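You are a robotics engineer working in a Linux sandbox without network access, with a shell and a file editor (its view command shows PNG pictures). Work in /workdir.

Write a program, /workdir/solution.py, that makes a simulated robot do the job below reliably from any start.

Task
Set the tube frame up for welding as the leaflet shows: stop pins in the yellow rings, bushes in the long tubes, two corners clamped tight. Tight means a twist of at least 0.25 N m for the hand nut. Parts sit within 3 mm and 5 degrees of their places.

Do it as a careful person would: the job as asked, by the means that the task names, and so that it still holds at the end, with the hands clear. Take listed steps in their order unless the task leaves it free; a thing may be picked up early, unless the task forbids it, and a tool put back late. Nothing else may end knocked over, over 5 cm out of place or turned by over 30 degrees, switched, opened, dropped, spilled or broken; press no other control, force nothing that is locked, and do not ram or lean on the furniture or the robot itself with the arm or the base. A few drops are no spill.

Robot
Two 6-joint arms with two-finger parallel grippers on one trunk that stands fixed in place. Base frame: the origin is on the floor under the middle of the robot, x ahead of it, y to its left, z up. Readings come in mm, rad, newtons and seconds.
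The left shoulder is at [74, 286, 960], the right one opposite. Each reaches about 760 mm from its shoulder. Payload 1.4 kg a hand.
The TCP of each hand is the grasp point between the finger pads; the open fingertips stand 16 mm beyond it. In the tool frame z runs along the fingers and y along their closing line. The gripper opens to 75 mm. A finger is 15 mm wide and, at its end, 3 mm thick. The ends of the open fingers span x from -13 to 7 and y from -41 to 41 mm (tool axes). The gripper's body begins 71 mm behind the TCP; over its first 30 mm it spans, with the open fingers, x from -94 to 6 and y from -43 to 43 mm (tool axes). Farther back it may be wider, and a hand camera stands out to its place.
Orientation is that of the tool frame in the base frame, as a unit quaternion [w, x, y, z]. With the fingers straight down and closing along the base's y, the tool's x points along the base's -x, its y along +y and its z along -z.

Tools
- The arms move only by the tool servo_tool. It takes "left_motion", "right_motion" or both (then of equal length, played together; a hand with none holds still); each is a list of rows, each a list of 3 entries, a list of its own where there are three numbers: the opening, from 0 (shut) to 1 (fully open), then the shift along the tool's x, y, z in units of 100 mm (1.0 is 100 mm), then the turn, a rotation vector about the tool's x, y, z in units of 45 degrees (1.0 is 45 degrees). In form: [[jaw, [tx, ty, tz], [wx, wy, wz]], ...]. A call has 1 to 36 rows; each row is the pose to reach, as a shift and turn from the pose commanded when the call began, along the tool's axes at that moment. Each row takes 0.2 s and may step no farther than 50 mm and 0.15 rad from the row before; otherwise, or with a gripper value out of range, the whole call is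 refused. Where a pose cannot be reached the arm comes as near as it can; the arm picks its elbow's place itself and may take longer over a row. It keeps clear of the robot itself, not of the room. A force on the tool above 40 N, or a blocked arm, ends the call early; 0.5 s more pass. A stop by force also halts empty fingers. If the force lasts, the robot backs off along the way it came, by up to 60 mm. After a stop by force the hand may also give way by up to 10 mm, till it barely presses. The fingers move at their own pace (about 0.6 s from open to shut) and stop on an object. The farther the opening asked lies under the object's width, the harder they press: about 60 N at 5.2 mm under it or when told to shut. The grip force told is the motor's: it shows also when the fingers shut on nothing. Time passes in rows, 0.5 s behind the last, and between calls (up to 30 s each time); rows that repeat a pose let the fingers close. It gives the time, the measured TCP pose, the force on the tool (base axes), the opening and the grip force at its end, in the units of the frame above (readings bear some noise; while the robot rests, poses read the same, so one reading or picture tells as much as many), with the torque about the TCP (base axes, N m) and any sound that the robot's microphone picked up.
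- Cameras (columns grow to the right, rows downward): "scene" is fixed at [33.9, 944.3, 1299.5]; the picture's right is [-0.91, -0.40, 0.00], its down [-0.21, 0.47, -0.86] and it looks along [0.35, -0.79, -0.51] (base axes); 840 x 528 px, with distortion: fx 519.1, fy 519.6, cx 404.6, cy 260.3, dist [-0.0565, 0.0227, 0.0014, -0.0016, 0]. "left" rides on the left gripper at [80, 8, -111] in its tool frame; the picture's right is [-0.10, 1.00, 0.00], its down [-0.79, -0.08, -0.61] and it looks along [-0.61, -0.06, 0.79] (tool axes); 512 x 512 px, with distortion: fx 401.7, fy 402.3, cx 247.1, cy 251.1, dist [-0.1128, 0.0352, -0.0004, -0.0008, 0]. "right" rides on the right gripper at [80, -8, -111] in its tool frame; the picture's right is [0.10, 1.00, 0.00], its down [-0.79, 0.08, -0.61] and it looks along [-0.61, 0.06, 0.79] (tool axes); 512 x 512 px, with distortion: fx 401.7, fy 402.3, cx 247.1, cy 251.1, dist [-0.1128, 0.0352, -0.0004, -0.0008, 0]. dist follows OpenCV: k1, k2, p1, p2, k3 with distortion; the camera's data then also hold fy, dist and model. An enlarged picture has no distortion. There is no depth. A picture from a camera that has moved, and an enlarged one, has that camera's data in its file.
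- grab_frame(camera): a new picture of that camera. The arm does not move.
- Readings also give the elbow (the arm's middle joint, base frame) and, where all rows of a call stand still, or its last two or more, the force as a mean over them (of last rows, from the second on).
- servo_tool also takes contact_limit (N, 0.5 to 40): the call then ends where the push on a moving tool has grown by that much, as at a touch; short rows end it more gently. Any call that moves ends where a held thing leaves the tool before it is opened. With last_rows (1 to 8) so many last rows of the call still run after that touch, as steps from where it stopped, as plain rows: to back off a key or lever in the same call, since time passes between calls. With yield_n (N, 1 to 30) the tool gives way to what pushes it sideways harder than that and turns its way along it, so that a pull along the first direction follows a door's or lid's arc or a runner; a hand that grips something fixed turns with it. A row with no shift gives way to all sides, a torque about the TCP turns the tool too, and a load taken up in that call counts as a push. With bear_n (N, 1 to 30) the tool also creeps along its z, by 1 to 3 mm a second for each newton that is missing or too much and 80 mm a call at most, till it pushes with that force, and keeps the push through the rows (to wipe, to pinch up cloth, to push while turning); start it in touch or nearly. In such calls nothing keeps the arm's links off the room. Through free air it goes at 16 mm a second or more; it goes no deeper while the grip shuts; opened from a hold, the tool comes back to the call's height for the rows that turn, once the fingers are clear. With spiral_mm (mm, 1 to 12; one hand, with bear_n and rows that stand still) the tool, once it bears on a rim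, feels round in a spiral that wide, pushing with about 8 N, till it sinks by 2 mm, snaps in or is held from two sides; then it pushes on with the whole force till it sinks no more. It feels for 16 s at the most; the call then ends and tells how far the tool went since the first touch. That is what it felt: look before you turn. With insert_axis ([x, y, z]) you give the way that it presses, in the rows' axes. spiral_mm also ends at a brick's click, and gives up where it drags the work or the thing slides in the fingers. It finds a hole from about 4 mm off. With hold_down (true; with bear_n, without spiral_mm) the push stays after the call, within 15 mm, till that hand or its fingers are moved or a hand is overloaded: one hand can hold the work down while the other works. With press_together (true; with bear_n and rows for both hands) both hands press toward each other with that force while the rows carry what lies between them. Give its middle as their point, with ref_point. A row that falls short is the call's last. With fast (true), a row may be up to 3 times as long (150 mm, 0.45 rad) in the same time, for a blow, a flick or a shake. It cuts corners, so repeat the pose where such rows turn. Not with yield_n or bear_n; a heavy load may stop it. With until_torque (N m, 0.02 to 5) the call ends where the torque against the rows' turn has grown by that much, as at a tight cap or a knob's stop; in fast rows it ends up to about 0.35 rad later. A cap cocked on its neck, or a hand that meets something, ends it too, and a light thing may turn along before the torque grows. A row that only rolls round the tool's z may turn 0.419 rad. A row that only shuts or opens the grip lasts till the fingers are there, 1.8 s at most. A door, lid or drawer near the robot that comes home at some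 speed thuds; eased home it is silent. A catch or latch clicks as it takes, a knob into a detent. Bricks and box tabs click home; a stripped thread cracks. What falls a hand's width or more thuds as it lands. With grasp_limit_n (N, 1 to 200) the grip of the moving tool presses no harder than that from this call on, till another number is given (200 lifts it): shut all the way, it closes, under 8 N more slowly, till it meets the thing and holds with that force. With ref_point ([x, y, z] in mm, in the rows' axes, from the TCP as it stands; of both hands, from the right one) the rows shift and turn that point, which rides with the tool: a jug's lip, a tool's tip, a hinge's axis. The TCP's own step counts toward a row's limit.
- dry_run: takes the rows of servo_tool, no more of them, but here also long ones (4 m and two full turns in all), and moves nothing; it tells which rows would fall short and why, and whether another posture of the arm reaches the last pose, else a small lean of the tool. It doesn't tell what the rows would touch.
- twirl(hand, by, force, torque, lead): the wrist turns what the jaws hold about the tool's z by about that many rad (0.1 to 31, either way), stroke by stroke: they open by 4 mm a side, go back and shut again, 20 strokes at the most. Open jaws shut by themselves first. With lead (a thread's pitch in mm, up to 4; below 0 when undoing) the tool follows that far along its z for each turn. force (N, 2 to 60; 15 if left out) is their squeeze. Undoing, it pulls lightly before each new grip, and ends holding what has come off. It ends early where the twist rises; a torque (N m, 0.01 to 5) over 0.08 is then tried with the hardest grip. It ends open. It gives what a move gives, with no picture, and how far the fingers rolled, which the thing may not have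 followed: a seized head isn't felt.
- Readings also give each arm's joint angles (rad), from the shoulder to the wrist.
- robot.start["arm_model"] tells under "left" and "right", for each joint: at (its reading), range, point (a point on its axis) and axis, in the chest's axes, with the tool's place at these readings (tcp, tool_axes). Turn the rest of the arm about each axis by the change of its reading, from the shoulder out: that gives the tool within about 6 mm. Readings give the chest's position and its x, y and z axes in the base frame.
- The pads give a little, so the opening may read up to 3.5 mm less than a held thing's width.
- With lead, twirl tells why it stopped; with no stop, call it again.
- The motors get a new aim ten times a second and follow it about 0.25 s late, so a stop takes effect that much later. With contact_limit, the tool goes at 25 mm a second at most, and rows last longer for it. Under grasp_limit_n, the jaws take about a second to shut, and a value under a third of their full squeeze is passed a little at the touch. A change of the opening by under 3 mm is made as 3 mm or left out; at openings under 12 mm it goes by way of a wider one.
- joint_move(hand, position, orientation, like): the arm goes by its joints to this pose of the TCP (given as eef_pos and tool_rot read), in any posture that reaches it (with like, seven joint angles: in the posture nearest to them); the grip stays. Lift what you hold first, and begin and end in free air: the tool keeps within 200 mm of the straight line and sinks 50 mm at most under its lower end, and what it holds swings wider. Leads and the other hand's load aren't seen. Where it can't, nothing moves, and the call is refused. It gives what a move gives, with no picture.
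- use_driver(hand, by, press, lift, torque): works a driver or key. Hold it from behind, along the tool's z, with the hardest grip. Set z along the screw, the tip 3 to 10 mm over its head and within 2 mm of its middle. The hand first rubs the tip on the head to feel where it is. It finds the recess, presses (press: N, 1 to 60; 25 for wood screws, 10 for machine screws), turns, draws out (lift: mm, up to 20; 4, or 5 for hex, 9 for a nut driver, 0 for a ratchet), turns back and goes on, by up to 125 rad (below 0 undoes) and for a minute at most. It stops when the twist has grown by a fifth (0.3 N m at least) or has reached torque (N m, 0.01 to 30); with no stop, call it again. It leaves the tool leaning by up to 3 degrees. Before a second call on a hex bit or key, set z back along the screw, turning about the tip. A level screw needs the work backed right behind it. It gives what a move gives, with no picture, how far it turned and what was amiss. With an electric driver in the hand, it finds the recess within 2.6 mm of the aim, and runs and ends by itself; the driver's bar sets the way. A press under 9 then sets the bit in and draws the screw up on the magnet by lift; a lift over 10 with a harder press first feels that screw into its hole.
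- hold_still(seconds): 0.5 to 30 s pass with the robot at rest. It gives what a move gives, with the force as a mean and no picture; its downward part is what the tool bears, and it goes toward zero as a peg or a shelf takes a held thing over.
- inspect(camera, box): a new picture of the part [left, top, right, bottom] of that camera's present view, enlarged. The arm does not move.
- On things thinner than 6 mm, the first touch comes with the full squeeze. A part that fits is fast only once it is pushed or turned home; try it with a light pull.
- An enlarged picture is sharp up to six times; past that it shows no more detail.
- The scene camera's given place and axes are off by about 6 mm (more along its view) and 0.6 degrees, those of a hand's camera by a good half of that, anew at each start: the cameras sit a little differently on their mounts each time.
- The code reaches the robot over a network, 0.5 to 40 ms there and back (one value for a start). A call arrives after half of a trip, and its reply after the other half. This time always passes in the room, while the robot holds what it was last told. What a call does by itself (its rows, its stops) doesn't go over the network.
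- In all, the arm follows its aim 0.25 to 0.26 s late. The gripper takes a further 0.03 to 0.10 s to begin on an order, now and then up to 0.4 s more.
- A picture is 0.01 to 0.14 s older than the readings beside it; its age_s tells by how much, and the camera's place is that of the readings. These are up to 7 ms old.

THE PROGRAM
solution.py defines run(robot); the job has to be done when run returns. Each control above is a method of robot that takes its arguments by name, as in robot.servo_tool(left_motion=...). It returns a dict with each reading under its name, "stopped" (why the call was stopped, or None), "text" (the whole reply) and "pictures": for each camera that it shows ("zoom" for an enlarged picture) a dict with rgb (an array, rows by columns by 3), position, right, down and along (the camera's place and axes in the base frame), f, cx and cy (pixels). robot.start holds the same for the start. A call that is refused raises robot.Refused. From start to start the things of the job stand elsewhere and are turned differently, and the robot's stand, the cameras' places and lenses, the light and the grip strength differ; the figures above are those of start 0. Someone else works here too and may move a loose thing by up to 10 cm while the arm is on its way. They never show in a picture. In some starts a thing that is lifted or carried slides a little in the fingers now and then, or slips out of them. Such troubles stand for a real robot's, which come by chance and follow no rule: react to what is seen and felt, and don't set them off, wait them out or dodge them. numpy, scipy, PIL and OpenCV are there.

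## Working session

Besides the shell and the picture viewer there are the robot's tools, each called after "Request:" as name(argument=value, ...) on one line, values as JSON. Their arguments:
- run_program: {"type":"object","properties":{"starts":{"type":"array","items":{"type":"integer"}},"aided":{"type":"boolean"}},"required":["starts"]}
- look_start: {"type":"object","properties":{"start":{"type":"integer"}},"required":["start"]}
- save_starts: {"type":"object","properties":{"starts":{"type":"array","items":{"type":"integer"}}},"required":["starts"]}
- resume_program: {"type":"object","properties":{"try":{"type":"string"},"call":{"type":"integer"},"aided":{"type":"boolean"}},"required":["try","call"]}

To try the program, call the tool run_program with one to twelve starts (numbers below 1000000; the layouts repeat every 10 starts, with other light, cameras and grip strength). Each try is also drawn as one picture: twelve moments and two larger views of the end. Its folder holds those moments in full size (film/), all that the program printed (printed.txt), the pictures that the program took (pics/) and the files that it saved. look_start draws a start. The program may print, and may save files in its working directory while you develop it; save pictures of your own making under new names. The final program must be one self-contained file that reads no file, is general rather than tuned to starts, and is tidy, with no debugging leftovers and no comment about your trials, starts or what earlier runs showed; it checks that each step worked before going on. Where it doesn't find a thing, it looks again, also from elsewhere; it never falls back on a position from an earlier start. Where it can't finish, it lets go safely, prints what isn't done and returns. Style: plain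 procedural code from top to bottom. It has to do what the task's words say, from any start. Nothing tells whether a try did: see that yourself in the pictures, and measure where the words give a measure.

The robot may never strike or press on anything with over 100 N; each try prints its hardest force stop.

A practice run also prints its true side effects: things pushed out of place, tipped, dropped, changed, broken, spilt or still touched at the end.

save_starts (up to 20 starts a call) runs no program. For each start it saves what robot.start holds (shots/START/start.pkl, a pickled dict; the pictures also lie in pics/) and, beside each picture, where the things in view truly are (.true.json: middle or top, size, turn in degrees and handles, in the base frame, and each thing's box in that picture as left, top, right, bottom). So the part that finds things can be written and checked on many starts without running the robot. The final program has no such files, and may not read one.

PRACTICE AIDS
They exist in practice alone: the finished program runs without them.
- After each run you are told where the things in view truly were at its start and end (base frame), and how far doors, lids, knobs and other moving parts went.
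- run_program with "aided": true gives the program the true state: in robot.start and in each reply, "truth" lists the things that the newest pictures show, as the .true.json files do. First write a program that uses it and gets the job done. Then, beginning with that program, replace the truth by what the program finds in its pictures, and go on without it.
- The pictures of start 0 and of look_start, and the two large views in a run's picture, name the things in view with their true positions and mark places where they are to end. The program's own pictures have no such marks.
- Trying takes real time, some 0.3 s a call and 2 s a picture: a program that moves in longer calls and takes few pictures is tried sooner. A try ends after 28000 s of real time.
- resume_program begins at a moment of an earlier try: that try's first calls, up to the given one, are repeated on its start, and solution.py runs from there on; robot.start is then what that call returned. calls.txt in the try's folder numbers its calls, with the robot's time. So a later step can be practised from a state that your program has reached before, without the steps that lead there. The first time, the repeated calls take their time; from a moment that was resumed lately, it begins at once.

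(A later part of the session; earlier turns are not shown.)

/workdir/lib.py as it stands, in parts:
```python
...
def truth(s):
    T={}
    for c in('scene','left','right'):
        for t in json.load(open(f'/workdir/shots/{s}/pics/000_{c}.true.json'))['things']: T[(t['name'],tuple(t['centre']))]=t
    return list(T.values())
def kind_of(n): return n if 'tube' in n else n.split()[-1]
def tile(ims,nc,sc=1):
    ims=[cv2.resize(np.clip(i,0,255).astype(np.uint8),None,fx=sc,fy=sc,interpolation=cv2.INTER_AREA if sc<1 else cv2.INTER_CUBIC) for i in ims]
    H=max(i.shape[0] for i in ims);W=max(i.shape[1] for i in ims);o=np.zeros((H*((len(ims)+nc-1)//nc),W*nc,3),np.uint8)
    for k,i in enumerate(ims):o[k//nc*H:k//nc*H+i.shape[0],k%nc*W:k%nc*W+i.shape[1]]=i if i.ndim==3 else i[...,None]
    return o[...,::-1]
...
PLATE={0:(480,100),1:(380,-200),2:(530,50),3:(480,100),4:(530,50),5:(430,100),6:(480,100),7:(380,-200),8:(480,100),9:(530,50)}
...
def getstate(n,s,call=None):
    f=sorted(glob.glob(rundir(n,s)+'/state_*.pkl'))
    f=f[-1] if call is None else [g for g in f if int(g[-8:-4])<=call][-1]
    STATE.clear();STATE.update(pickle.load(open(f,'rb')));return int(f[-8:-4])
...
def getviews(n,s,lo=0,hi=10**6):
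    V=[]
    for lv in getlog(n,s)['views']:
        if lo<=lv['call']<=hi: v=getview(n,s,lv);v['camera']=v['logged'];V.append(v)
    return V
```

```bash
cd /workdir; cat dbg.py build.py lib.py q.sh v.sh r.py; ls runs; ls runs/* | head -50; nproc; free -m; df -h /workdir | tail -1
```

```text
# ---- development only
import pickle, time, os, traceback
np.set_printoptions(precision=2, suppress=True, linewidth=200)
LOG = dict(moves=[], views=[], calls=0, t=0, pics=0)
def say(*a):
    with open('log.txt', 'a') as f: print('[%d %.0fs %s]' % (LOG['calls'], LOG['t'], time.strftime('%M:%S')), *[round(float(x), 2) if isinstance(x, (float, np.floating)) else x for x in a], file=f)
def log_move(hand, commands, reply):
    a = STATE[hand]
    LOG['moves'].append(dict(hand=hand, call=LOG['calls'], before=a['command'], commands=commands, read=a['read'], held=a['held'] and a['held']['kind'], force=reply[hand + '_wrist_force'], torque=reply[hand + '_ft_torque'], width=a['width'], jaw=a['jaw'], stopped=reply['stopped'], t=reply['t']))
    if reply['stopped'] or 'short' in reply['text'] or 'heard' in reply['text'] or 'sound' in reply['text']: say('REPLY', ' | '.join(l for l in reply['text'].split('\n') if not l.startswith(('left_', 'right_', 'chest', 't:')))[:400])
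def log_view(view):
    view['call'] = LOG['calls']; LOG['views'].append(view)
    if len(LOG['views']) > 42: LOG['views'][-43] = light(LOG['views'][-43])
def light(view):
    return {k: v for k, v in view.items() if k not in ('rgb', 'frame', 'free')}
def checkpoint(tag):
    S = {k: v for k, v in STATE.items() if k not in ('robot', 'views')}
    pickle.dump(S, open('state_%04d.pkl' % LOG['calls'], 'wb')); say('checkpoint', tag)
    flush()
def flush():
    pickle.dump(dict(moves=LOG['moves'], views=[light(v) for v in LOG['views']]), open('log.pkl', 'wb'))
def off(hand, tool, point=10 * Z):
    T = tool_now(hand); d = carry(T, [point])[0] - carry(tool, [point])[0]
    x = tool[:3, 1] * [1, 1, 0]; x /= length(x)
    return np.r_[d @ np.cross(x, Z), d @ x, d[2], step_of(inverse(tool) @ T)[3:] / DEG]
def describe(m):
    f = lambda T: '%d/%d' % (np.degrees(np.arccos(-(T @ m['grasp'])[2, 2])) * -np.sign((T @ m['grasp'])[2, 0] + 1e-6), np.degrees(np.arcsin((T @ m['grasp'])[2, 1])))
    return '%s %.1f [%s>%s gaps %s]' % (m['hand'], m['cost'], f(m['taken']), f(m['left']), m['gaps'])
def resume(robot, path, calls):
    STATE.update(pickle.load(open(path, 'rb'))); STATE['robot'] = robot; LOG['calls'] = calls; note(robot.start)
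class Counted:
    def __init__(self, robot): self.r = robot; self.start = robot.start; self.Refused = robot.Refused
    def __getattr__(self, name):
        def call(**k):
            r = getattr(self.r, name)(**k); LOG['calls'] += 1; LOG['t'] = r.get('t', LOG['t']); LOG['last'] = r
            return r
        return call
_run = run
def run(robot):
    try: _run(Counted(robot))
    except BaseException: say(traceback.format_exc()); print(traceback.format_exc()[-600:])
    checkpoint('end')
import sys,glob
s=''.join(open(f).read() for f in sorted(glob.glob('/workdir/src/p*.py')))
if sys.argv[1:]==['final']: s=''.join(l for l in s.splitlines(True) if not l.rstrip().endswith('# DBG'))
else:
    s+=open('/workdir/dbg.py').read()
    for f in sys.argv[1:]: s+=open(f).read()
open('/workdir/solution.py','w').write(s);compile(s,'solution.py','exec');print(len(s.splitlines()),'lines')
import pickle,json,glob,time,sys,os
for _f in sorted(glob.glob('/workdir/src/p*.py')): exec(compile(open(_f).read(),_f,'exec'))
np.set_printoptions(precision=2,suppress=True,linewidth=220)
def tcp(r,h):
    w,x,y,z=r[h+'_tool_rot'];T=shift(r[h+'_eef_pos']);T[:3,:3]=Rotation.from_quat([x,y,z,w]).as_matrix();return T
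def mk(p,R):
    T=shift(p);T[:3,:3]=R;return T
def load(f):
    p=json.load(open(f+'.json'));p['rgb']=cv2.imread(f+'.png')[...,::-1].copy();return p
def readcam(p):
    R=np.stack([p['right'],p['down'],p['along']],1);u,_,v=np.linalg.svd(R);return mk(p['position'],u@v)
def truth(s):
    T={}
    for c in('scene','left','right'):
        for t in json.load(open(f'/workdir/shots/{s}/pics/000_{c}.true.json'))['things']: T[(t['name'],tuple(t['centre']))]=t
    return list(T.values())
def kind_of(n): return n if 'tube' in n else n.split()[-1]
def tile(ims,nc,sc=1):
    ims=[cv2.resize(np.clip(i,0,255).astype(np.uint8),None,fx=sc,fy=sc,interpolation=cv2.INTER_AREA if sc<1 else cv2.INTER_CUBIC) for i in ims]
    H=max(i.shape[0] for i in ims);W=max(i.shape[1] for i in ims);o=np.zeros((H*((len(ims)+nc-1)//nc),W*nc,3),np.uint8)
    for k,i in enumerate(ims):o[k//nc*H:k//nc*H+i.shape[0],k%nc*W:k%nc*W+i.shape[1]]=i if i.ndim==3 else i[...,None]
    return o[...,::-1]
def loadv(s):
    S,V=pickle.load(open(f'/tmp/v{s}.pkl','rb'));STATE.clear();STATE.update(S)
    for v in V:v['rgb']=v['rgb'].astype(np.float32)
    return V
def mosaic(V,z,x0=-420,x1=420,y0=-760,y1=760,cell=1.5,best=True):
    xs=np.arange(x1,x0,-cell);ys=np.arange(y1,y0,-cell);P=np.stack(np.broadcast_arrays(xs[:,None],ys[None],z+0.),-1);acc=0;W=0
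    for v in V:
        uv=pixels(v,P);d=P-v['camera'][:3,3];w=visible(v,uv)*(-d[...,2]/length(d))**(12 if best else 1)*(d@v['camera'][:3,2]>0)
        acc=acc+w[...,None]*sample(v['rgb'],uv);W=W+w
    return acc/np.maximum(W,1e-12)[...,None]
PLATE={0:(480,100),1:(380,-200),2:(530,50),3:(480,100),4:(530,50),5:(430,100),6:(480,100),7:(380,-200),8:(480,100),9:(530,50)}
def draw(v,kind,T,heights=None,im=None,sc=1,col=(0,255,0)):
    p,n,t,_=outline(v,kind,T,heights)
    for a in pixels(v,p): cv2.circle(im,tuple(np.round(((a+.5)*sc-.5)*16).astype(int)),12,col,-1,cv2.LINE_AA,4)
def crop(v,kind,T,heights=None,size=150,mm=None):
    c=pixels(v,T[None,:3,3])[0];r=v['K'][0,0]*(mm or np.abs(np.vstack(SHAPES[kind]['solids'])).max()*1.3+8)/length(T[:3,3]-v['camera'][:3,3]);s=size/2/r
    M=np.array([[s,0,size/2-s*c[0]],[0,s,size/2-s*c[1]]]);im=np.clip(255*(np.maximum(cv2.warpAffine(v['rgb'],M,(size,size),flags=cv2.INTER_CUBIC),0)/255)**.7,0,255).astype(np.uint8)
    p,n,t,_=outline(v,kind,T,heights)
    for a in pixels(v,p): cv2.circle(im,tuple(np.round((M@[*a,1])*16).astype(int).tolist()),10,(0,255,0),-1,cv2.LINE_AA,4)
    return im
def fileview(f,h='right',width=75):
    p=load(f);return make_view(h,p,unchain(inverse(shoulder(h))@readcam(p)@inverse(MOUNT[h])),0.,width)
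def snap_to(v,k,T0,H=None,r=12,gap=3.):
    p,n,ti,_=outline(v,k,T0,H);d=np.stack(np.meshgrid(np.arange(-r,r+.1,1.),np.arange(-r,r+.1,1.),[0]),-1).reshape(-1,3)
    return shift(d[contrast(v,pixels(v,p+d[:,None]),n,ti,gap).mean(1).argmax()])@T0
def rundir(n,s): return '/workdir/runs/%03d_start%d'%(n,s)
def getstate(n,s,call=None):
    f=sorted(glob.glob(rundir(n,s)+'/state_*.pkl'))
    f=f[-1] if call is None else [g for g in f if int(g[-8:-4])<=call][-1]
    STATE.clear();STATE.update(pickle.load(open(f,'rb')));return int(f[-8:-4])
def getlog(n,s):
    L=pickle.load(open(rundir(n,s)+'/log.pkl','rb'))
    for i,v in enumerate(L['views']): v.setdefault('index',i+1-len(L['views']))
    return L
def getview(n,s,lv):
    f=sorted([g for g in glob.glob(rundir(n,s)+'/pics/*.png') if '/000_' not in g],key=lambda g:int(os.path.basename(g).split('_')[0]))[lv['index']-1][:-4]
    v=make_view(lv['hand'],load(f),lv['q'],lv['drive'],lv['width']);v['call']=lv['call'];v['model']=v['camera'];v['logged']=lv['camera'];return v
def versus(s,things):
    TR=truth(s%10);o={}
    for p in things:
        k=p['kind'];tr=[t for t in TR if kind_of(t['name'])==k];c=p['T'][:3,3]+[*PLATE[s%10],774];t=min(tr,key=lambda t:length(t['centre']-c)) if tr else None
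        e=length(t['centre']-c) if t else 99
        o.setdefault(k,[]).append('%.2f:%s%s'%(p.get('score',0),'%.0f'%e if e<20 else '(%d,%d)'%tuple(p['T'][:2,3]),'' if p['T'][2,2]>.9 else 'L%.1f'%p['T'][2,2])+('!' if e<20 and (t['tilt']>5)!=(p['T'][2,2]<.9) else ''))
    return ' | '.join(k[:5]+' '+' '.join(v) for k,v in o.items())
def getviews(n,s,lo=0,hi=10**6):
    V=[]
    for lv in getlog(n,s)['views']:
        if lo<=lv['call']<=hi: v=getview(n,s,lv);v['camera']=v['logged'];V.append(v)
    return V
#!/bin/bash
# show the log of the newest run(s)
n=$(ls /workdir/runs | tail -1 | cut -c1-3); for d in /workdir/runs/${n}_*; do echo "== $d"; grep -v checkpoint $d/log.txt; done; date
#!/bin/bash
# v.sh run start lo hi [exclude-regex]
awk -v lo=$3 -v hi=$4 '/^\[/{c=substr($1,2)+0; if(c>=lo&&c<=hi){$2="";$3="";print}}' /workdir/runs/$(printf %03d $1)_start$2/log.txt | grep -v -E "checkpoint|${5:-zzzz}" | sed 's/np.float64//; s/\([0-9]\.[0-9][0-9]\)[0-9]*/\1/g; s/[a-z]* joints allow a turn[^|]*//' | tr -s ' ' | cut -c1-${6:-140}
def _run(robot):
    resume(robot, '/workdir/runs/016_start1/state_0196.pkl', 196)
    for t in STATE['things']:
        if not t['placed'] and t['kind'] != 'leaflet': t['T'] = shift(1.5 * Z) @ t['T']
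    recover(STATE['right']['held'], 'right')
    assemble()
002_start2
003_start0
004_start0
004_start1
004_start10
004_start11
005_start0
006_start0
006_start1
006_start2
006_start3
006_start4
006_start5
006_start6
006_start7
006_start8
006_start9
007_start0
008_start0
009_start0
009_start1
010_start1
011_start1
012_start1
013_start1
014_start1
015_start1
016_start1
017_start1
018_start21
018_start23
018_start24
018_start25
018_start27
018_start28
runs/002_start2:
bar.png
bush.png
calls.txt
film
film.png
lf1.png
lf2.png
lf3.png
lf4.png
lf5.png
lf6.png
lying.png
nut.png
parts.png
pics
plate.png
printed.txt
solution.py
stud.png

runs/003_start0:
calls.txt
film
film.png
pics
printed.txt
solution.py

runs/004_start0:
calls.txt
film
film.png
fit.pkl
pics
printed.txt
solution.py

runs/004_start1:
calls.txt
film
film.png
fit.pkl
pics
printed.txt
solution.py

runs/004_start10:
calls.txt
film
2
               total        used        free      shared  buff/cache   available
Mem:            3984         261        3791          13         112        3723
Swap:              0           0           0
/dev/vda        252G  3.7G   78G   5% /
```

View /workdir/runs/018_start21/film.png

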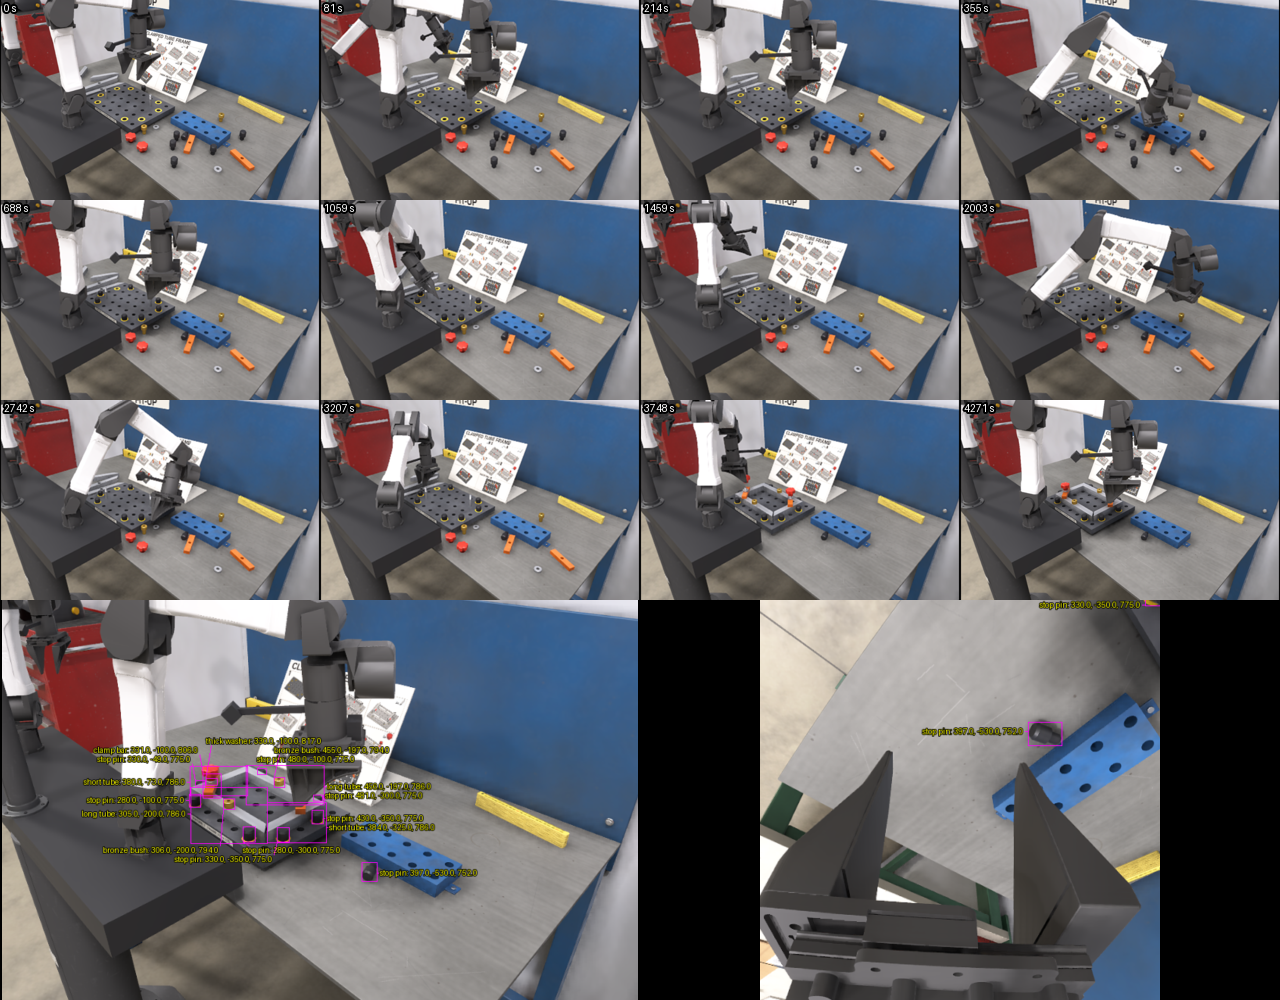

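```bash
cd /workdir; cat > t40.py <<'E'
from lib import *
for s in range(10):
    o={}
    for t in truth(s):
        k=kind_of(t['name']); c=np.array(t['centre'])-[*PLATE[s],774]
        o.setdefault(k,[]).append('(%d,%d,%d%s)'%(*c, ' L' if t.get('tilt',0)>5 else '') + (' y%d'%t['yaw'] if 'tube' in k and 'yaw' in t else ''))
    print(s, ' | '.join(k+' '+''.join(v) for k,v in o.items() if k not in('ring','stud','plate')))
print(truth(0)[0])
E
python3 t40.py; cat runs/018_start21/printed.txt | tail -20
```

```text
0 pin (-167,-207,-14)(220,-270,-14)(25,-474,-14)(16,-348,-14)(206,-376,-14)(-82,-415,-14)(75,-497,-22 L)(187,-341,-22 L) | long tube (-3,193,-22) y0(107,256,-22) y5 | short tube (-103,466,-22) y-14(95,345,-22) y-11 | bush (145,-554,-15)(162,-434,-23 L) | bar (10,-258,-27) | washer (260,-474,-30)
1 pin (161,68,-14)(-164,-125,-14)(-134,-405,-14)(-20,-316,-14)(13,-461,-14)(165,-494,-14)(-70,-342,-14)(17,-330,-22 L) | long tube (34,291,-22) y180(0,220,-22) y-5 | short tube (60,513,-22) y-137(120,367,-22) y-21 | bush (217,-365,-15)(-79,-197,-15) | bar (55,-553,-27) | washer (-43,-519,-30)
2 pin (-21,-190,-14)(-190,-267,-14)(-40,-371,-14)(-89,-354,-14)(-49,-438,-14)(170,-374,-14)(252,-454,-22 L)(-66,-268,-14) | long tube (59,280,-22) y179(-24,226,-22) y-5 | short tube (128,424,-22) y-177(-99,383,-22) y34 | bush (7,-417,-15)(-10,-325,-15) | bar (41,-552,-27) | washer (-57,-497,-30)
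3 pin (-32,-457,-14)(30,-403,-14)(194,-95,-22 L)(172,-194,-14)(-169,-322,-14)(54,-495,-22 L)(217,-462,-14)(-121,-309,-14) | long tube (-21,291,-22) y-179(46,215,-22) y2 | short tube (71,497,-22) y-61(-113,346,-22) y0 | bush (275,-377,-15)(217,-514,-15) | bar (234,-289,-27) | washer (162,-139,-30)
4 pin (-199,-160,-14)(-73,-202,-14)(201,-265,-14)(-28,-276,-14)(-149,-235,-14)(-139,-368,-14)(195,-348,-14)(211,-445,-14) | long tube (-8,295,-22) y-178(-38,242,-22) y-3 | short tube (88,480,-22) y142(39,378,-22) y177 | bush (-29,-369,-15)(-55,-441,-15) | bar (63,-516,-27) | washer (-173,-354,-30)
5 pin (19,-318,-14)(-97,-477,-14)(-85,-335,-14)(203,-287,-14)(69,-339,-3)(63,-540,-14)(16,-239,-14)(-149,-267,-14) | long tube (-24,298,-22) y-178(-25,198,-22) y-1 | short tube (-70,524,-22) y68(-105,388,-22) y14 | bush (-135,-393,-15)(62,-201,-23 L) | bar (-160,-143,-27) | washer (-22,-398,-30)
6 pin (158,-37,-14)(74,-198,-14)(-88,-313,-14)(-95,-396,-14)(-65,-232,-14)(-29,-388,-14)(170,-295,-14)(178,-519,-14) | long tube (39,306,-22) y175(44,217,-22) y2 | short tube (44,523,-22) y81(-25,378,-22) y-5 | bush (60,-535,-15)(-184,-200,-15) | bar (-158,-109,-27) | washer (-60,-475,-30)
7 pin (-133,-194,-14)(-24,-461,-14)(154,-137,-14)(134,-514,-14)(182,-336,-14)(-88,-333,-14)(79,-519,-14)(-89,-403,-14) | long tube (24,510,-22) y176(21,230,-22) y8 | short tube (14,429,-22) y-172(142,339,-22) y-156 | bush (206,-275,-15)(-124,-274,-15) | bar (17,-246,-27) | washer (271,-378,-30)
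8 pin (-108,-356,-14)(-55,-202,-14)(-166,-275,-14)(-33,-481,-14)(-77,-402,-14)(-179,-441,-14)(34,-381,-14)(217,-344,-14) | long tube (119,295,-22) y-179(-80,222,-22) y172 | short tube (67,481,-22) y-53(-106,371,-22) y0 | bush (273,-498,-15)(-52,-317,-15) | bar (-7,-297,-27) | washer (-162,-486,-30)
9 pin (-10,-508,-14)(-34,-239,-14)(-41,-462,-14)(-58,-402,-14)(-188,-192,-14)(65,-511,-14)(85,-192,-14)(6,-425,-22 L) | long tube (2,309,-22) y-5(14,221,-22) y-7 | short tube (41,460,-22) y-76(-132,471,-22) y90 | bush (150,-128,-15)(82,-561,-15) | bar (226,-398,-27) | washer (-159,-327,-30)
{'name': 'stop pin', 'centre': [313.0, -107.0, 760.0], 'size': [24.0, 24.0, 41.0], 'yaw': 51.0, 'tilt': 0, 'foot_top_z': [740.0, 781.0]}
```

```bash
cd /workdir; for s in 21 23 24 25 27 28; do echo == $s; ./v.sh 18 $s 0 9999 'trim|sight' 150 | grep -A7 -E 'MOVE (long|short)' | grep -E 'MOVE (long|short)|seen (long|short)|grip|laid|PUT (long|short)|MISHAP|REPLY' | head -24; done
```

```text
== 21
[1518 MOVE long tube [ -0.53 219.49] [-75. 0.] right 0.1 [0/0>0/0 gaps [8, 8]]
[1520 seen long tube 0.94 [-0. -0. -0.14] [ 1. -0.51 -0.4 ]
[1526 grip 0.69 (0.73, (0.34)) [-0.41 0.17 0.14 -0. -0.22 -0.12]
[1531 laid [ 1.24 1.52 -0.15 0.03 -0.04 0.18] [ 0.29 -0.21 0.42 -1.19 -1.45 0.42]
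[1534 PUT long tube 0.95 [ 0. 0. -0.22] [ 1.97 -0.91 0.15]
[1534 MOVE long tube [ 33.39 290.71] [75. 0.] right 1.0 [19/0>20/0 gaps [8, 8]]
[1536 seen long tube 0.94 [-0. 0. 0.02] [ 0.6 0.02 -0.09]
[1544 grip 0.93 (0.94, (0.43)) [-0.97 0.15 0.43 0.08 -0.15 0.06]
[1547 laid [ 1.41 0.67 -0.75 0.28 -0.01 0.26] [ 0.16 0.06 -1.76 0.02 0.18 0.29]
[1550 PUT long tube 0.93 [ 0. -0. -0.21] [ 0.34 -1.49 0.21]
[1550 MOVE short tube [ 59.31 513.08] [ 0. 125.] left 0.3 [10/0>9/0 gaps [8, 8]]
[1553 seen short tube 0.94 [ 0. -0. -0.] [ 0.16 -0.24 -0.84]
[1563 grip 0.58 (0.64, (0.51)) [ 0.31 0.09 -0.07 0. -0. -0.02]
[1567 laid [ 0.6 0.53 -0.37 -0.04 -0.07 0.04] [-0.14 -0.32 0.71 -1.29 0.44 -0.08]
[1570 PUT short tube 0.94 [-0. -0. -0.09] [-0.26 0.12 0.18]
[1570 MOVE short tube [119.82 366.85] [ 25. 225.] left 2.7 [0/0>0/0 gaps [8, 8]]
[1572 seen short tube 0.93 [-0. -0. 0.1] [-0.23 1.14 -0.84]
[1580 grip 0.5 (0.66, (0.5)) [-1.01 0.04 0.59 0.01 -0.45 0.46]
[1584 laid [-0.15 -1.29 -0.39 -0.53 -0.33 -0.14] [-0.03 0.12 -0.17 -0.03 0.96 0.05]
[1587 PUT short tube 0.95 [0. 0. 0.25] [0.29 0.11 0.19]
[1587 MOVE short tube [ 25.29 225.11] [ -0. -125.] right 0.3 [10/0>9/0 gaps [8, 8]]
[1590 seen short tube 0.95 [ 0. -0. -0.2] [ 0.11 -1.4 -0.69]
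[1596 grip 0.7 (0.71, (0.47)) [-0.49 0.2 0.14 0.02 -0.04 0.01]
[1601 laid [ 1.54 0.65 5.89 -0.53 -0.21 -0.33] [ 0.22 1.49 0.64 -2.14 -0.18 0.54]
== 23
[228 MOVE long tube [ 45.66 214.4 ] [-75. 0.] left 0.2 [0/0>0/0 gaps [8, 8]]
[231 seen long tube 0.95 [-0. -0. 0.01] [ 0.56 0.53 -0.04]
[240 grip 0.54 (0.71, (0.37)) [ 0.41 0.34 -0.21 0.01 -0.78 0.16]
[248 laid [ 0.49 0.52 0.46 -0.31 -0.57 0.07] [-0.32 -1.56 0.33 0.36 -0.87 0. ]
[251 PUT long tube 0.94 [ 0. -0. -0.32] [-0.15 -0.8 0.38]
[251 MOVE long tube [-21.21 290.93] [75. 0.] left 1.4 [29/0>29/0 gaps [8, 8]]
[253 seen long tube 0.93 [-0. -0. 0.03] [ 0.25 -0.39 0.12]
[262 grip 0.72 (0.83, (0.38)) [ 0.04 0.17 0.76 -0.02 -0.13 0. ]
[267 laid [ 0.15 -1.19 -0.02 0.2 -0.61 -0.21] [-0.08 0.11 -2.1 -0.6 1.71 0.33]
[270 PUT long tube 0.93 [ 0. -0. 0.04] [-0.23 -1.03 -0.35]
[270 MOVE short tube [-112.1 345.76] [ -0. -125.] left 0.7 [20/0>20/0 gaps [8, 8]]
[272 seen short tube 0.92 [-0. 0. 0.28] [-0.61 1.48 -0.33]
[281 grip -0.03 (0.39, (0.64)) [-0.76 0.41 0.21 0.05 -0.3 0.26]
[284 laid [ 1.07 -4.54 19.62 1.03 -0.64 -0.34] [-0.06 1.78 1.33 -3.25 0.06 -0.34]
[287 PUT short tube 0.42 [ 0. -0. 0.89] [-3.84 6. -0.31]
[287 NO MOVE short tube [array([ 71.36, 496.92, -21.61])]
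[297 grip 0.66 (0.89, (0.75)) [-1.16 -0.22 0.5 0.08 0.73 -0.08]
== 24
[1012 MOVE long tube [-38.43 242.05] [-75. 0.] left 0.1 [0/0>0/0 gaps [8, 8]]
[1014 seen long tube 0.94 [-0. 0. -0.03] [ 0.18 0.52 -0.04]
[1020 grip 0.27 (0.77, (0.36)) [ 0.05 0.15 2.82 -0.03 -1.51 -0.01]
[1028 laid [-1.25 2.71 1.15 -0.71 -0.45 -2.03] [ 0. -1.74 0.81 -0.14 -0.78 -1.18]
[1031 PUT long tube 0.95 [-0. 0. 1.88] [2.82 0.88 0.34]
[1031 MOVE long tube [ -7.98 295.49] [75. 0.] left 3.4 [30/0>32/12 gaps [8, 8]]
[1033 seen long tube 0.93 [ 0. -0. 0.17] [-0.77 0.09 0.11]
[1044 grip 0.89 (0.95, (0.42)) [ 0.07 0.13 0.71 0.03 -0.18 0.01]
[1052 laid [-0.68 -0.85 -0.79 0.46 -0.19 -0.56] [-0.1 -0.76 -0.64 -2.24 0.05 0.46]
[1055 PUT long tube 0.93 [-0. -0. 0.43] [-0.18 0.43 0.14]
[1055 MOVE short tube [ 39.63 377.98] [ 0. 125.] left 0.5 [10/0>9/0 gaps [8, 8]]
[1057 seen short tube 0.95 [ 0. -0. 0.1] [-0.11 0.38 -0.32]
[1065 grip 0.54 (0.55, (0.52)) [-0.14 0.23 0.84 -0.04 -0.05 -0.18]
[1069 laid [-0.71 -0.2 -0.67 0.04 0.08 -0.01] [-0.04 0.14 0.33 -1.39 0.47 0.14]
[1072 PUT short tube 0.87 [-0. -0. -0.11] [-0.67 -0.22 0.23]
[1072 MOVE short tube [ 87.85 479.72] [-175. -125.] left 6.8 [47/0>47/0 gaps [8, 8]]
[1074 seen short tube 0.92 [ 0. -0. 0.12] [0.89 1.09 0.14]
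[1084 grip 0.14 (0.44, (0.5)) [ 0.3 0.03 0.29 -0.01 -0.24 0.02]
[1088 laid [ 2.52 0.48 -0.06 0.18 0.01 0.67] [ 0.04 0.31 -0.09 -1.39 0.68 0.35]
[1091 PUT short tube 0.94 [ 0. -0. -0.39] [ 0.09 -4.24 -0.46]
[1091 MOVE short tube [-174.91 -129.24] [ -0. -125.] right 0.6 [19/0>20/0 gaps [8, 8]]
[1096 seen short tube 0.95 [0. 0. 0.01] [ 0.19 1.6 -0.52]
[1102 grip 0.55 (0.70, (0.57)) [-0.33 0. 0.04 0.02 0.1 -0.11]
[1107 laid [ 1.63 -1.84 18.26 -0.11 -0.48 -0.07] [-0.06 1.64 1.38 -3.87 0.6 0.3 ]
== 25
[311 MOVE long tube [-22.16 297.73] [75. 0.] left 0.4 [10/0>9/0 gaps [8, 8]]
[313 seen long tube 0.94 [ 0. -0. -0.01] [-2.16 -0.17 -0.27]
[319 grip 0.81 (0.81, (0.46)) [-0.11 0.06 0.36 0.03 0.08 0.08]
[325 laid [ 0.44 -1.69 0.37 0.32 -0.21 -0.29] [-0.08 0.38 -2.14 0.16 0.07 0.18]
[328 PUT long tube 0.94 [0. 0. 0.07] [-3.83 0.02 -0.03]
[328 NO MOVE long tube [array([-25.3 , 198.46, -21.54])]
[328 MOVE short tube [-103. 388.96] [ -0. -125.] left 0.6 [10/0>9/0 gaps [8, 8]]
[330 seen short tube 0.95 [-0. 0. 0.04] [-2.07 -0.68 -0.27]
[336 REPLY | stopped in row 4 (left hand): the held thing left the tool; the commanded pose is now the measured one
[336 MISHAP the left arm stopped: stopped in row 4 (left hand): the held thing left the tool; the commanded pose is now the measured one
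[345 MOVE short tube [-117.25 382.1 ] [ -0. -125.] left 0.6 [9/0>9/0 gaps [8, 8]]
[347 seen short tube 0.95 [-0. 0. 0.16] [0.27 0.27 0.35]
[353 grip 0.37 (0.43, (0.55)) [-0.81 -0.01 -0.23 0.03 -0.59 0.19]
[358 laid [ 0.66 -3.25 22.24 0.38 -1.44 0.08] [ 0.09 2.41 1.08 -2.66 0.68 -0.11]
[361 PUT short tube 0.94 [ 0. 0. -2.28] [-7.38 2.51 -0.08]
[361 MOVE short tube [-69.24 523.34] [-75. 475.] left 2.5 [0/0>0/0 gaps [8, 8]]
[363 seen short tube 0.95 [0. 0. 0.1] [ 0.57 1.35 -0.36]
[371 grip 0.8 (0.81, (0.48)) [-0.87 0.05 1.68 -0.02 -0.75 0.09]
[375 laid [ 0.25 -0.46 -0.96 -0.06 -0.34 -0.04] [-0.11 0.04 0.18 -0.84 -0.89 0.35]
[378 PUT short tube 0.95 [-0. 0. 0.12] [-0.86 -0.53 -0.44]
[378 MOVE short tube [-75.86 474.47] [ 0. 125.] left 0.2 [0/0>0/0 gaps [8, 8]]
[381 seen short tube 0.95 [0. 0. 0.01] [ 0.72 -0.42 -0.23]
[392 grip 0.66 (0.76, (0.44)) [-0.64 0.15 -0.53 0.02 -0.04 -0.01]
[395 laid [ 1.28 2.33 22.19 -0.43 -0.61 0.2 ] [-0.17 2.86 1.53 -3.53 0.38 -0.15]
== 27
== 28
[954 MOVE long tube [-80.21 222.13] [75. 0.] left 0.8 [19/0>20/0 gaps [8, 8]]
[957 seen long tube 0.94 [ 0. 0. -0.02] [ 0.15 1.12 -0.37]
[966 grip 0.88 (0.86, (0.43)) [-0.02 -0.01 0.46 -0.02 0.1 0. ]
[974 laid [ 1.17 -1.94 0.19 0.82 0.4 0. ] [-0.06 -1.05 -0.3 -1.45 0.46 -0.26]
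[977 PUT long tube 0.93 [ 0. -0. -0.11] [-2.72 0.02 0.24]
[977 MOVE long tube [119.14 294.5 ] [ 75. 325.] left 3.0 [20/0>20/0 gaps [8, 8]]
[979 seen long tube 0.93 [-0. 0. -0.09] [ 0.69 0.79 -0.93]
[987 grip 0.73 (0.93, (0.41)) [ 0.49 -0.06 1.01 -0.07 -0.01 -0.18]
[992 laid [-2.29 -3.24 -1.03 0.6 -0.08 -0.41] [ 0. -0.63 0.13 -1.59 0.87 -0.29]
[995 PUT long tube 0.94 [ 0. -0. 0.09] [-3.23 -0.19 0.07]
[995 MOVE long tube [ 71.77 324.81] [-75. 0.] left 0.2 [0/0>0/0 gaps [8, 8]]
[998 seen long tube 0.94 [-0. -0. -0.03] [-0.17 -0.25 -0.96]
[1008 grip 0.51 (0.58, (0.36)) [-0.08 -0.14 0.44 -0.04 -0.36 -0.11]
[1011 laid [-0.27 4.05 0.45 -0.67 -0.21 0.23] [-0.23 -2.35 0.44 0.18 -1.28 -0.19]
[1014 PUT long tube 0.95 [ 0. 0. -0.35] [3.73 0.02 0.28]
[1014 MOVE short tube [-105.79 370.5 ] [ -0. -125.] left 0.8 [19/0>20/0 gaps [8, 8]]
[1016 seen short tube 0.95 [-0. 0. -0.08] [-0.34 1.31 -0.39]
[1023 grip 0.3 (0.51, (0.61)) [ 0.36 0.01 -0.17 -0.07 -0.44 -0.17]
[1031 laid [ 4.21 -5.67 21.82 1.04 -1.94 0.16] [ 0.04 1.74 1.04 -1.95 0.33 -0.29]
[1034 PUT short tube 0.46 [-0. 0. -0.69] [-0. -9.43 0.01]
[1034 NO MOVE short tube [array([ 68.19, 479.51, -21.67])]
[1046 grip 0.92 (0.95, (0.65)) [-0.21 0.22 0.86 0.1 0.42 0.01]
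```

```bash
cd /workdir; for s in 21 23 24 25 27 28; do echo == $s; ./v.sh 18 $s 0 9999 'trim|sight' 200 | awk '/MOVE/{if(l)print l; l=$1" "$3" "; for(i=4;i<=NF;i++) l=l $i" "; sub(/gaps.*/,"",l)} /dip/{l=l"d"} /MISHAP/{l=l" !"substr($0,index($0,"MISHAP")+7,38)} /PUT/{l=l" ok"} END{print l}' | sed 's/\.[0-9]*//g; s/\[ */[/g' | grep -v tube | head -34; done
```

```text
== 21
[107 pin [-163 -126] [-100 -100] right 0 [0/0>0/0 d ok
[125 pin [161 67] [100 100] right 0 [0/0>0/0 d ok
[148 pin [-20 -316] [-50 -150] right 0 [0/0>0/0  !a pin is not where it was
[171 pin [-69 -341] [-50 -150] right 0 [0/0>0/0 d ok
[188 pin [13 -460] [50 -150] right 0 [0/0>0/0 d ok
[215 pin [-134 -404] [100 -100] right 0 [0/0>0/0 d ok
[240 pin [165 -493] [-100 100] right 2 [38/0>38/0 d ok
[257 pin [-50 -258] [-75 -275] right 5 [0/0>0/0  ok
[273 pin [-75 -278 ] [-50 150] right 2 [49/0>-39/0 d ok
[669 pin [-162 -643] [-75 -475] right 6 [-11/-9>-4/0  !a pin is not where it was
[1604 bush [-79 -196] [-73 -0] right 0 [0/0>0/0 d ok
[1623 bush [216 -365] [75 -1] right 1 [30/0>29/0 dddddddddd !a bush would not go ind ok
[1734 bush [217 -368] [75 -1] right 1 [35/0>35/0 d ok
[1757 bar [-7 -370] [50 -100] right 0 [-10/0>-9/0 d ok
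[1782 bar [54 -552] [-50 100] right 4 [40/0>41/0 d ok
[1811 washer [-20 -203] [50 -100] right 0 [0/0>0/0 d ok
[1832 washer [-43 -518] [-50 100] right 0 [0/0>0/0 d ok
[1854 nut [-149 -196 ] [50 -100] right 0 [0/0>0/0 d ok
[1875 nut [-154 -268] [-50 100] right 0 [0/0>0/0 dddd ok
== 23
[117 pin [-120 -308] [-50 -150] right 0 [0/0>0/0  !a pin is not where it was
[137 pin [-168 -321] [-50 -150] right 0 [0/0>0/0 d ok
[160 pin [-31 -457] [-100 -100] right 0 [0/0>0/0 d ok
[177 pin [172 -192] [100 -100] right 1 [35/0>35/0 dd ok
[207 pin [218 -460] [50 -150] right 2 [38/0>38/0 d ok
[228 MOVE pin [array([194 , -95, -22])] 
[287 bush [219 -514] [74 -1] right 2 [41/0>41/0 d ok
[306 bush [275 -376] [-75 -0 ] right 4 [47/0>47/0  !a bush is not where it was
== 24
[112 pin [-199 -160] [-100 -100] right 0 [0/0>0/0 d ok
[130 pin [-28 -276] [-50 -150] right 0 [0/0>0/0 d ok
[148 pin [-149 -235] [50 -150] right 0 [19/0>20/0 dd ok
[183 pin [-138 -369] [-100 100] right 1 [29/0>29/0 d ok
[208 pin [195 -349] [100 -100] right 3 [47/0>47/0 dddd ok
[254 pin [201 -264] [-50 150] right 3 [47/0>47/0 d ok
[279 pin [212 -445] [-50 -50] right 7 [47/0>47/0 d ok
[302 pin [-50 -50] [50 150] left 0 [-10/0>-9/0 dddddddddd !a pin would not go ind ok
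[419 pin [-49 -50] [50 150] left 0 [-9/0>-9/0 dddddddddd !a pin would not go ind ok
[537 pin [-50 -50] [50 150] left 0 [-9/0>-9/0 d ok
[1012 MOVE pin [array([139, -96, -22])] 
[1110 bush [-29 -369] [-72 0] right 0 [-9/0>-9/0 d ok
[1131 bush [-55 -441] [74 0] right 2 [43/0>44/0 d ok
[1152 bar [-62 -276] [50 -100] right 1 [29/0>29/0 d ok
[1172 bar [63 -517] [-50 100] right 2 [38/0>38/0 d ok
[1201 washer [-112 -294 ] [50 -100] right 1 [29/0>30/0 d ok
[1225 washer [-173 -354 ] [-50 100] right 2 [37/0>38/0 d ok
[1242 nut [-114 -478] [50 -100] right 3 [37/0>38/0 dddddddddd !a nut would not go in ok
[1347 nut [-114 -484 ] [50 -100] right 3 [37/0>38/0 dddddddddd !a nut would not go in ok
[1462 nut [-115 -482] [50 -100] right 3 [38/0>38/0 dddddddddd !a nut would not go in ok
[1578 nut [-117 -488] [50 -100] right 3 [37/0>38/0 dddddddddd !a nut would not go in ok
[1703 nut [-118 -494 ] [50 -100] right 3 [38/0>38/0 dddddddddd !a nut would not go in
== 25
[121 pin [-149 -267] [-50 -150] right 0 [0/0>0/0 d ok
[144 pin [69 -339] [50 -150] right 0 [0/0>0/0 d ok
[163 pin [-85 -335] [-100 -100] right 0 [0/0>0/0 d ok
[184 pin [204 -286] [100 -100] right 1 [29/0>29/0 d ok
[206 pin [-96 -477] [-100 100] right 1 [29/0>29/0 d ok
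[225 pin [65 -539] [-50 150] right 3 [40/0>41/0 d ok
[271 pin [16 -238] [100 100] left 1 [29/0>29/0 d ok
[291 pin [19 -318] [50 150] left 3 [43/0>44/0 d ok
[398 bush [-135 -393] [71 0] right 1 [34/0>35/0 d ok
[419 bar [-64 -223] [50 -100] right 1 [19/0>20/0 ddd ok
[457 bar [-159 -144 ] [-50 100] left 1 [0/0>0/0 d ok
[474 washer [-36 -313] [50 -100] right 0 [-9/0>-9/0 ddddddddd
== 27
[114 pin [154 -136] [100 -100] right 0 [0/0>0/0 d ok
[132 pin [-87 -333 ] [-50 -150] right 0 [0/0>0/0 d ok
[154 pin [-88 -405] [50 -150] right 0 [0/0>0/0 d ok
[175 pin [-22 -462] [-100 -100] right 0 [0/0>0/0 d ok
[194 pin [183 -336 ] [100 100] right 0 [-9/0>-9/0 dddddddddd !a pin would not go in
== 28
[121 pin [-167 -274] [-50 -150] right 0 [0/0>0/0  !the right arm stopped: stopped in row 
[161 pin [-166 -275] [-50 -150] right 0 [0/0>0/0 d ok
[177 pin [-108 -355] [-100 -100] right 0 [0/0>0/0 d ok
[196 pin [-76 -401] [50 -150] right 0 [-9/0>-9/0 dddddddddd !a pin would not go ind ok
[315 pin [-76 -402] [50 -150] right 0 [-9/0>-9/0 d ok
[337 pin [-33 -480 ] [-100 100] right 1 [29/0>29/0  !a pin is not where it was
[356 pin [-178 -440] [-100 100] right 1 [29/0>29/0 d ok
[377 pin [-31 -480] [100 -100] right 1 [34/0>35/0 dddddddddd !a pin would not go ind ok
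[509 pin [-32 -485 ] [100 -100] right 1 [34/0>35/0 d ok
[525 pin [215 -343] [-50 150] right 3 [44/0>44/0 d ok
[613 pin [37 -131 ] [-25 -75] right 9 [45/0>45/0  ok
[639 pin [-25 -75] [50 150] left 2 [45/0>-45/0 dd ok
[954 MOVE pin [array([222, 132, 11])] 
[1034 bush [-51 -317] [-71 0] right 0 [-9/0>-9/0 d ok
[1058 bush [273 -498] [72 0] right 4 [50/0>50/0  !the right arm stopped: stopped in row 
```

```bash
cd /workdir; ./v.sh 18 27 194 250 'trim' 150 | head -30; echo; ./v.sh 18 28 196 240 'trim' 150 | head -22;  echo; ./v.sh 18 28 377 420 'trim' 150 | head -22
```

```text
[194 sight [-0.57 -0.64 0.58 0. -0.03 0.13]
[194 PUT pin 0.76 [-0. -0. 0.] [ 0.81 -0.3 -0.79]
[194 MOVE pin [ 183.17 -336. ] [100. 100.] right 0.4 [-9/0>-9/0 gaps [8, 8]]
[196 seen pin 0.86 [-0. -0. 0.] [ 1.06 -2.23 -0.39]
[207 closed 22.9 [ 1.48 0.59 -3.03 -0.47 0.34 -0.16]
[210 sight [ 0.62 0.78 0.78 0.09 -0.02 -0.05]
[210 grip 0.45 (0.72, (0.52)) [ 1.46 0.74 -1.36 -0.13 5.93 -0.01]
[216 dip [ 1.02 -2.14 4.12] [ 0.14 0.39 -0.15 -0.28 -0.46 0.55] [-0.01 0.85 -0.11 0.07 0.41 0.12]
[217 pushed [ 0.02 -0.58 18.47 -0.04 -0.68 0.54] [ 0.05 1.24 1.15 -1.7 0.46 0.22]
[218 sight [-0.07 1.99 -0.95 -0.03 0.05 -0.05]
[218 grip 0.33 (0.79, (0.54)) [ 1.81 -1.22 -1.34 -0.07 4.62 -0.02]
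[218 MISS [ 0.25 -1.54 0. ] [ 0.37 -2.83 2.79]
[224 dip [ 1.9 -2.48 5.18] [ 1.7 0.76 -0.59 -0.31 -0.84 0.44] [-0.09 1.37 -0.17 0.01 0.39 0.09]
[225 pushed [ 0.97 -0.62 18.23 -0.24 -0.86 0.57] [-0. 1.03 1.84 -2.28 0.36 0.12]
[226 sight [ 0.31 1.8 -1.24 -0.03 0. -0.08]
[226 grip 0.55 (0.64, (0.54)) [ 0.96 0.08 -0.57 -0.15 2.97 0.01]
[226 MISS [ 0.15 -1.59 0. ] [ 0.35 -3.37 3.91]
[231 dip [ 1.92 -3.02 7.39] [ 0.04 -1.08 -0.77 -0.01 -0.89 0.6 ] [-0.01 1.6 -0.32 0.6 0.42 0.09]
[232 pushed [-0.29 -1.51 18.23 0.39 -0.96 0.65] [-0.01 1.63 0.76 -1.5 0.26 0.07]
[233 sight [ 0.16 1.87 -1.25 -0.04 -0.01 -0.13]
[233 grip 0.65 (0.64, (0.54)) [ 0.32 0.28 -0.39 -0.26 0.07 0.03]
[233 MISS [ 0.49 -1.84 0. ] [ 0.68 -3.82 4.33]
[239 dip [ 1.27 -2.2 4.65] [ 1.22 -0.64 -0.33 -0.58 -0.82 0.42] [-0.11 1.22 -0.11 -0. 0.15 0.08]
[240 pushed [ 1.19 -1.75 18.11 0.03 -1.12 0.51] [-0.09 1.82 0.32 -0.95 0.07 0.06]
[241 sight [ 0.92 1.36 -1.38 -0.08 0.05 -0.04]
[241 grip 0.46 (0.66, (0.57)) [ 1.79 0.03 -1.01 -0.16 1.75 0.02]
[241 MISS [ 0.7 -1.82 0. ] [ 0.99 -4.41 5.8 ]

[196 sight [-0.34 -0.01 -0.01 0.03 -0.06 0.03]
[196 PUT pin 0.81 [ 0. -0. -0.] [ 0.73 0.2 -0.72]
[196 MOVE pin [ -76.78 -401.93] [ 50. -150.] right 0.3 [-9/0>-9/0 gaps [8, 8]]
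[198 seen pin 0.75 [-0. 0. -0.] [-0.03 -0.52 -0.21]
[201 closed 22.6 [ 1.02 0.63 0.62 0.06 -0.49 0.06]
[204 sight [ 0.08 -0.97 0.15 0.07 -0.03 0.07]
[204 grip 0.54 (0.61, (0.54)) [ 0.13 -0.08 -0.37 0.17 3.05 0.03]
[210 dip [0. 1.23 4.07] [-0.03 1.68 -0.45 0.05 -1.27 -0.01] [-0.02 1.09 0.04 -0.05 -0.35 -0.14]
[211 pushed [ 0.43 1.99 17.71 -0.2 -0.72 0.13] [ 0.1 1.63 1.11 -2.04 0.05 -0.08]
[212 sight [-0.52 -1.71 -0.9 0.03 -0.06 -0.04]
[212 grip 0.47 (0.78, (0.59)) [ 0.63 -1.25 -0.16 0.37 3.38 0.02]
[212 MISS [-0.32 1.22 0. ] [-0.31 1.21 -0.02]
[217 dip [-0.57 1.11 3.03] [ 0.96 0.9 -0.15 0.1 -0.67 0.14] [ 0.21 0.85 0.02 -0.34 -0.66 0.07]
[218 pushed [-1.2 0.25 17.71 -0.06 -0.36 0.11] [ 0.11 1.24 1.59 -2.43 -0.39 -0.05]
[219 sight [-0.81 -1.51 -0.99 0.03 -0.05 -0.03]
[219 grip 0.7 (0.82, (0.57)) [-0.21 1.3 -0.13 0.07 -0.57 0.02]
[219 MISS [-0.52 1.16 0. ] [-0.54 1.23 0.17]
[229 dip [-0.79 1.36 3.63] [-0.82 0.18 -0.51 -0.14 -1.24 -0.06] [ 0. 0.62 0.11 -0.26 -0.24 -0.07]
[230 pushed [-0.34 1.55 17.76 -0.67 -0.48 0.2 ] [ 0.19 1.34 1.26 -1.97 0.28 -0.08]
[231 sight [-0.31 -1.9 -0.87 0.03 -0.08 -0.1 ]
[231 grip 0.62 (0.82, (0.55)) [ 0.74 -0.81 -0.67 0.31 1.65 0.01]
[231 MISS [-0.38 1.31 0. ] [-0.51 1.66 0.93]

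[377 sight [ 1.01 1.27 1.19 -0.09 0.1 -0.06]
[377 PUT pin 0.94 [ 0. 0. -0.] [ 0.78 1.35 -0.63]
[377 MOVE pin [ -31.24 -480.22] [ 100. -100.] right 1.7 [34/0>35/0 gaps [8, 8]]
[380 seen pin 0.95 [-0. 0. 0.] [-0.91 -4.77 -0.72]
[384 closed 22.8 [-0.11 0.52 0.04 -0.37 -1.08 0.38]
[387 sight [ 0.82 0.03 -0.17 -0. 0.07 -0.08]
[387 grip 0.15 (0.48, (0.57)) [ 2.54 0.2 -12.29 -0.04 12.2 0.05]
[393 dip [2.16 2.13 8.48] [ 2.78 4.73 5.17 -0.34 -1.61 0.13] [ 0.04 1.29 -0.49 0.06 0.2 -0.02]
[394 pushed [ 8.61 6.79 24.04 -0.69 -2.79 0.79] [ 0.11 1.19 -0.37 -0.32 0.1 0.02]
[395 grip 0.0 (0.28, (0.55)) [-0.89 0.96 -0.57 -0.01 0.39 0.07]
[395 MISS [31.5 9.8 0. ] [9.43 7.79 6.51]
[405 dip [0.59 1.56 6.24] [ 1.62 2.9 5.47 0.35 -0.3 4.5 ] [-0.02 1.32 -0.29 -0.23 0.4 0.01]
[406 pushed [ 7.7 4.97 22.55 -0.16 -1.46 5.1 ] [ 0.07 1.06 -0.33 0.46 0.41 0.15]
[407 grip 0.19 (0.19, (0.57)) [ 0.16 0.51 -0.66 -0.03 -0.23 0.07]
[407 MISS [6.07 1.61 0. ] [-10.81 0.66 5.31]
[417 dip [1.75 1.05 6.25] [1.27 1.81 5.71 0.13 0.24 4.37] [ 0.02 1.4 -0.27 -0.24 0.44 -0.01]
[418 pushed [ 7.17 1.05 24.55 0.25 -0.65 4.87] [ 0.2 1.25 0.06 -0.65 0.13 0.07]
[419 grip 0.13 (0.41, (0.62)) [ -4.1 -1.49 8.36 0.15 -18.4 -0.17]
[419 MISS [ 9.76 -6.36 0. ] [ 1.98 -6.59 2.53]
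```

```bash
cd /workdir; cat > t41.py <<'E'
from lib import *
ims=[]
for s,calls in ((27,(210,218,241)),(28,(204,212,387))):
    getstate(18,s,calls[0])
    for c in calls:
        v=getviews(18,s,c,c)[0]
        im=np.clip(255*(np.maximum(v['rgb'],0)/255)**.6,0,255)
        ims.append(cv2.resize(im[170:400,160:390],None,fx=2,fy=2,interpolation=cv2.INTER_CUBIC))
cv2.imwrite('/tmp/m.png',tile(ims,3))
E
python3 t41.py
```

```text
(no output)
```

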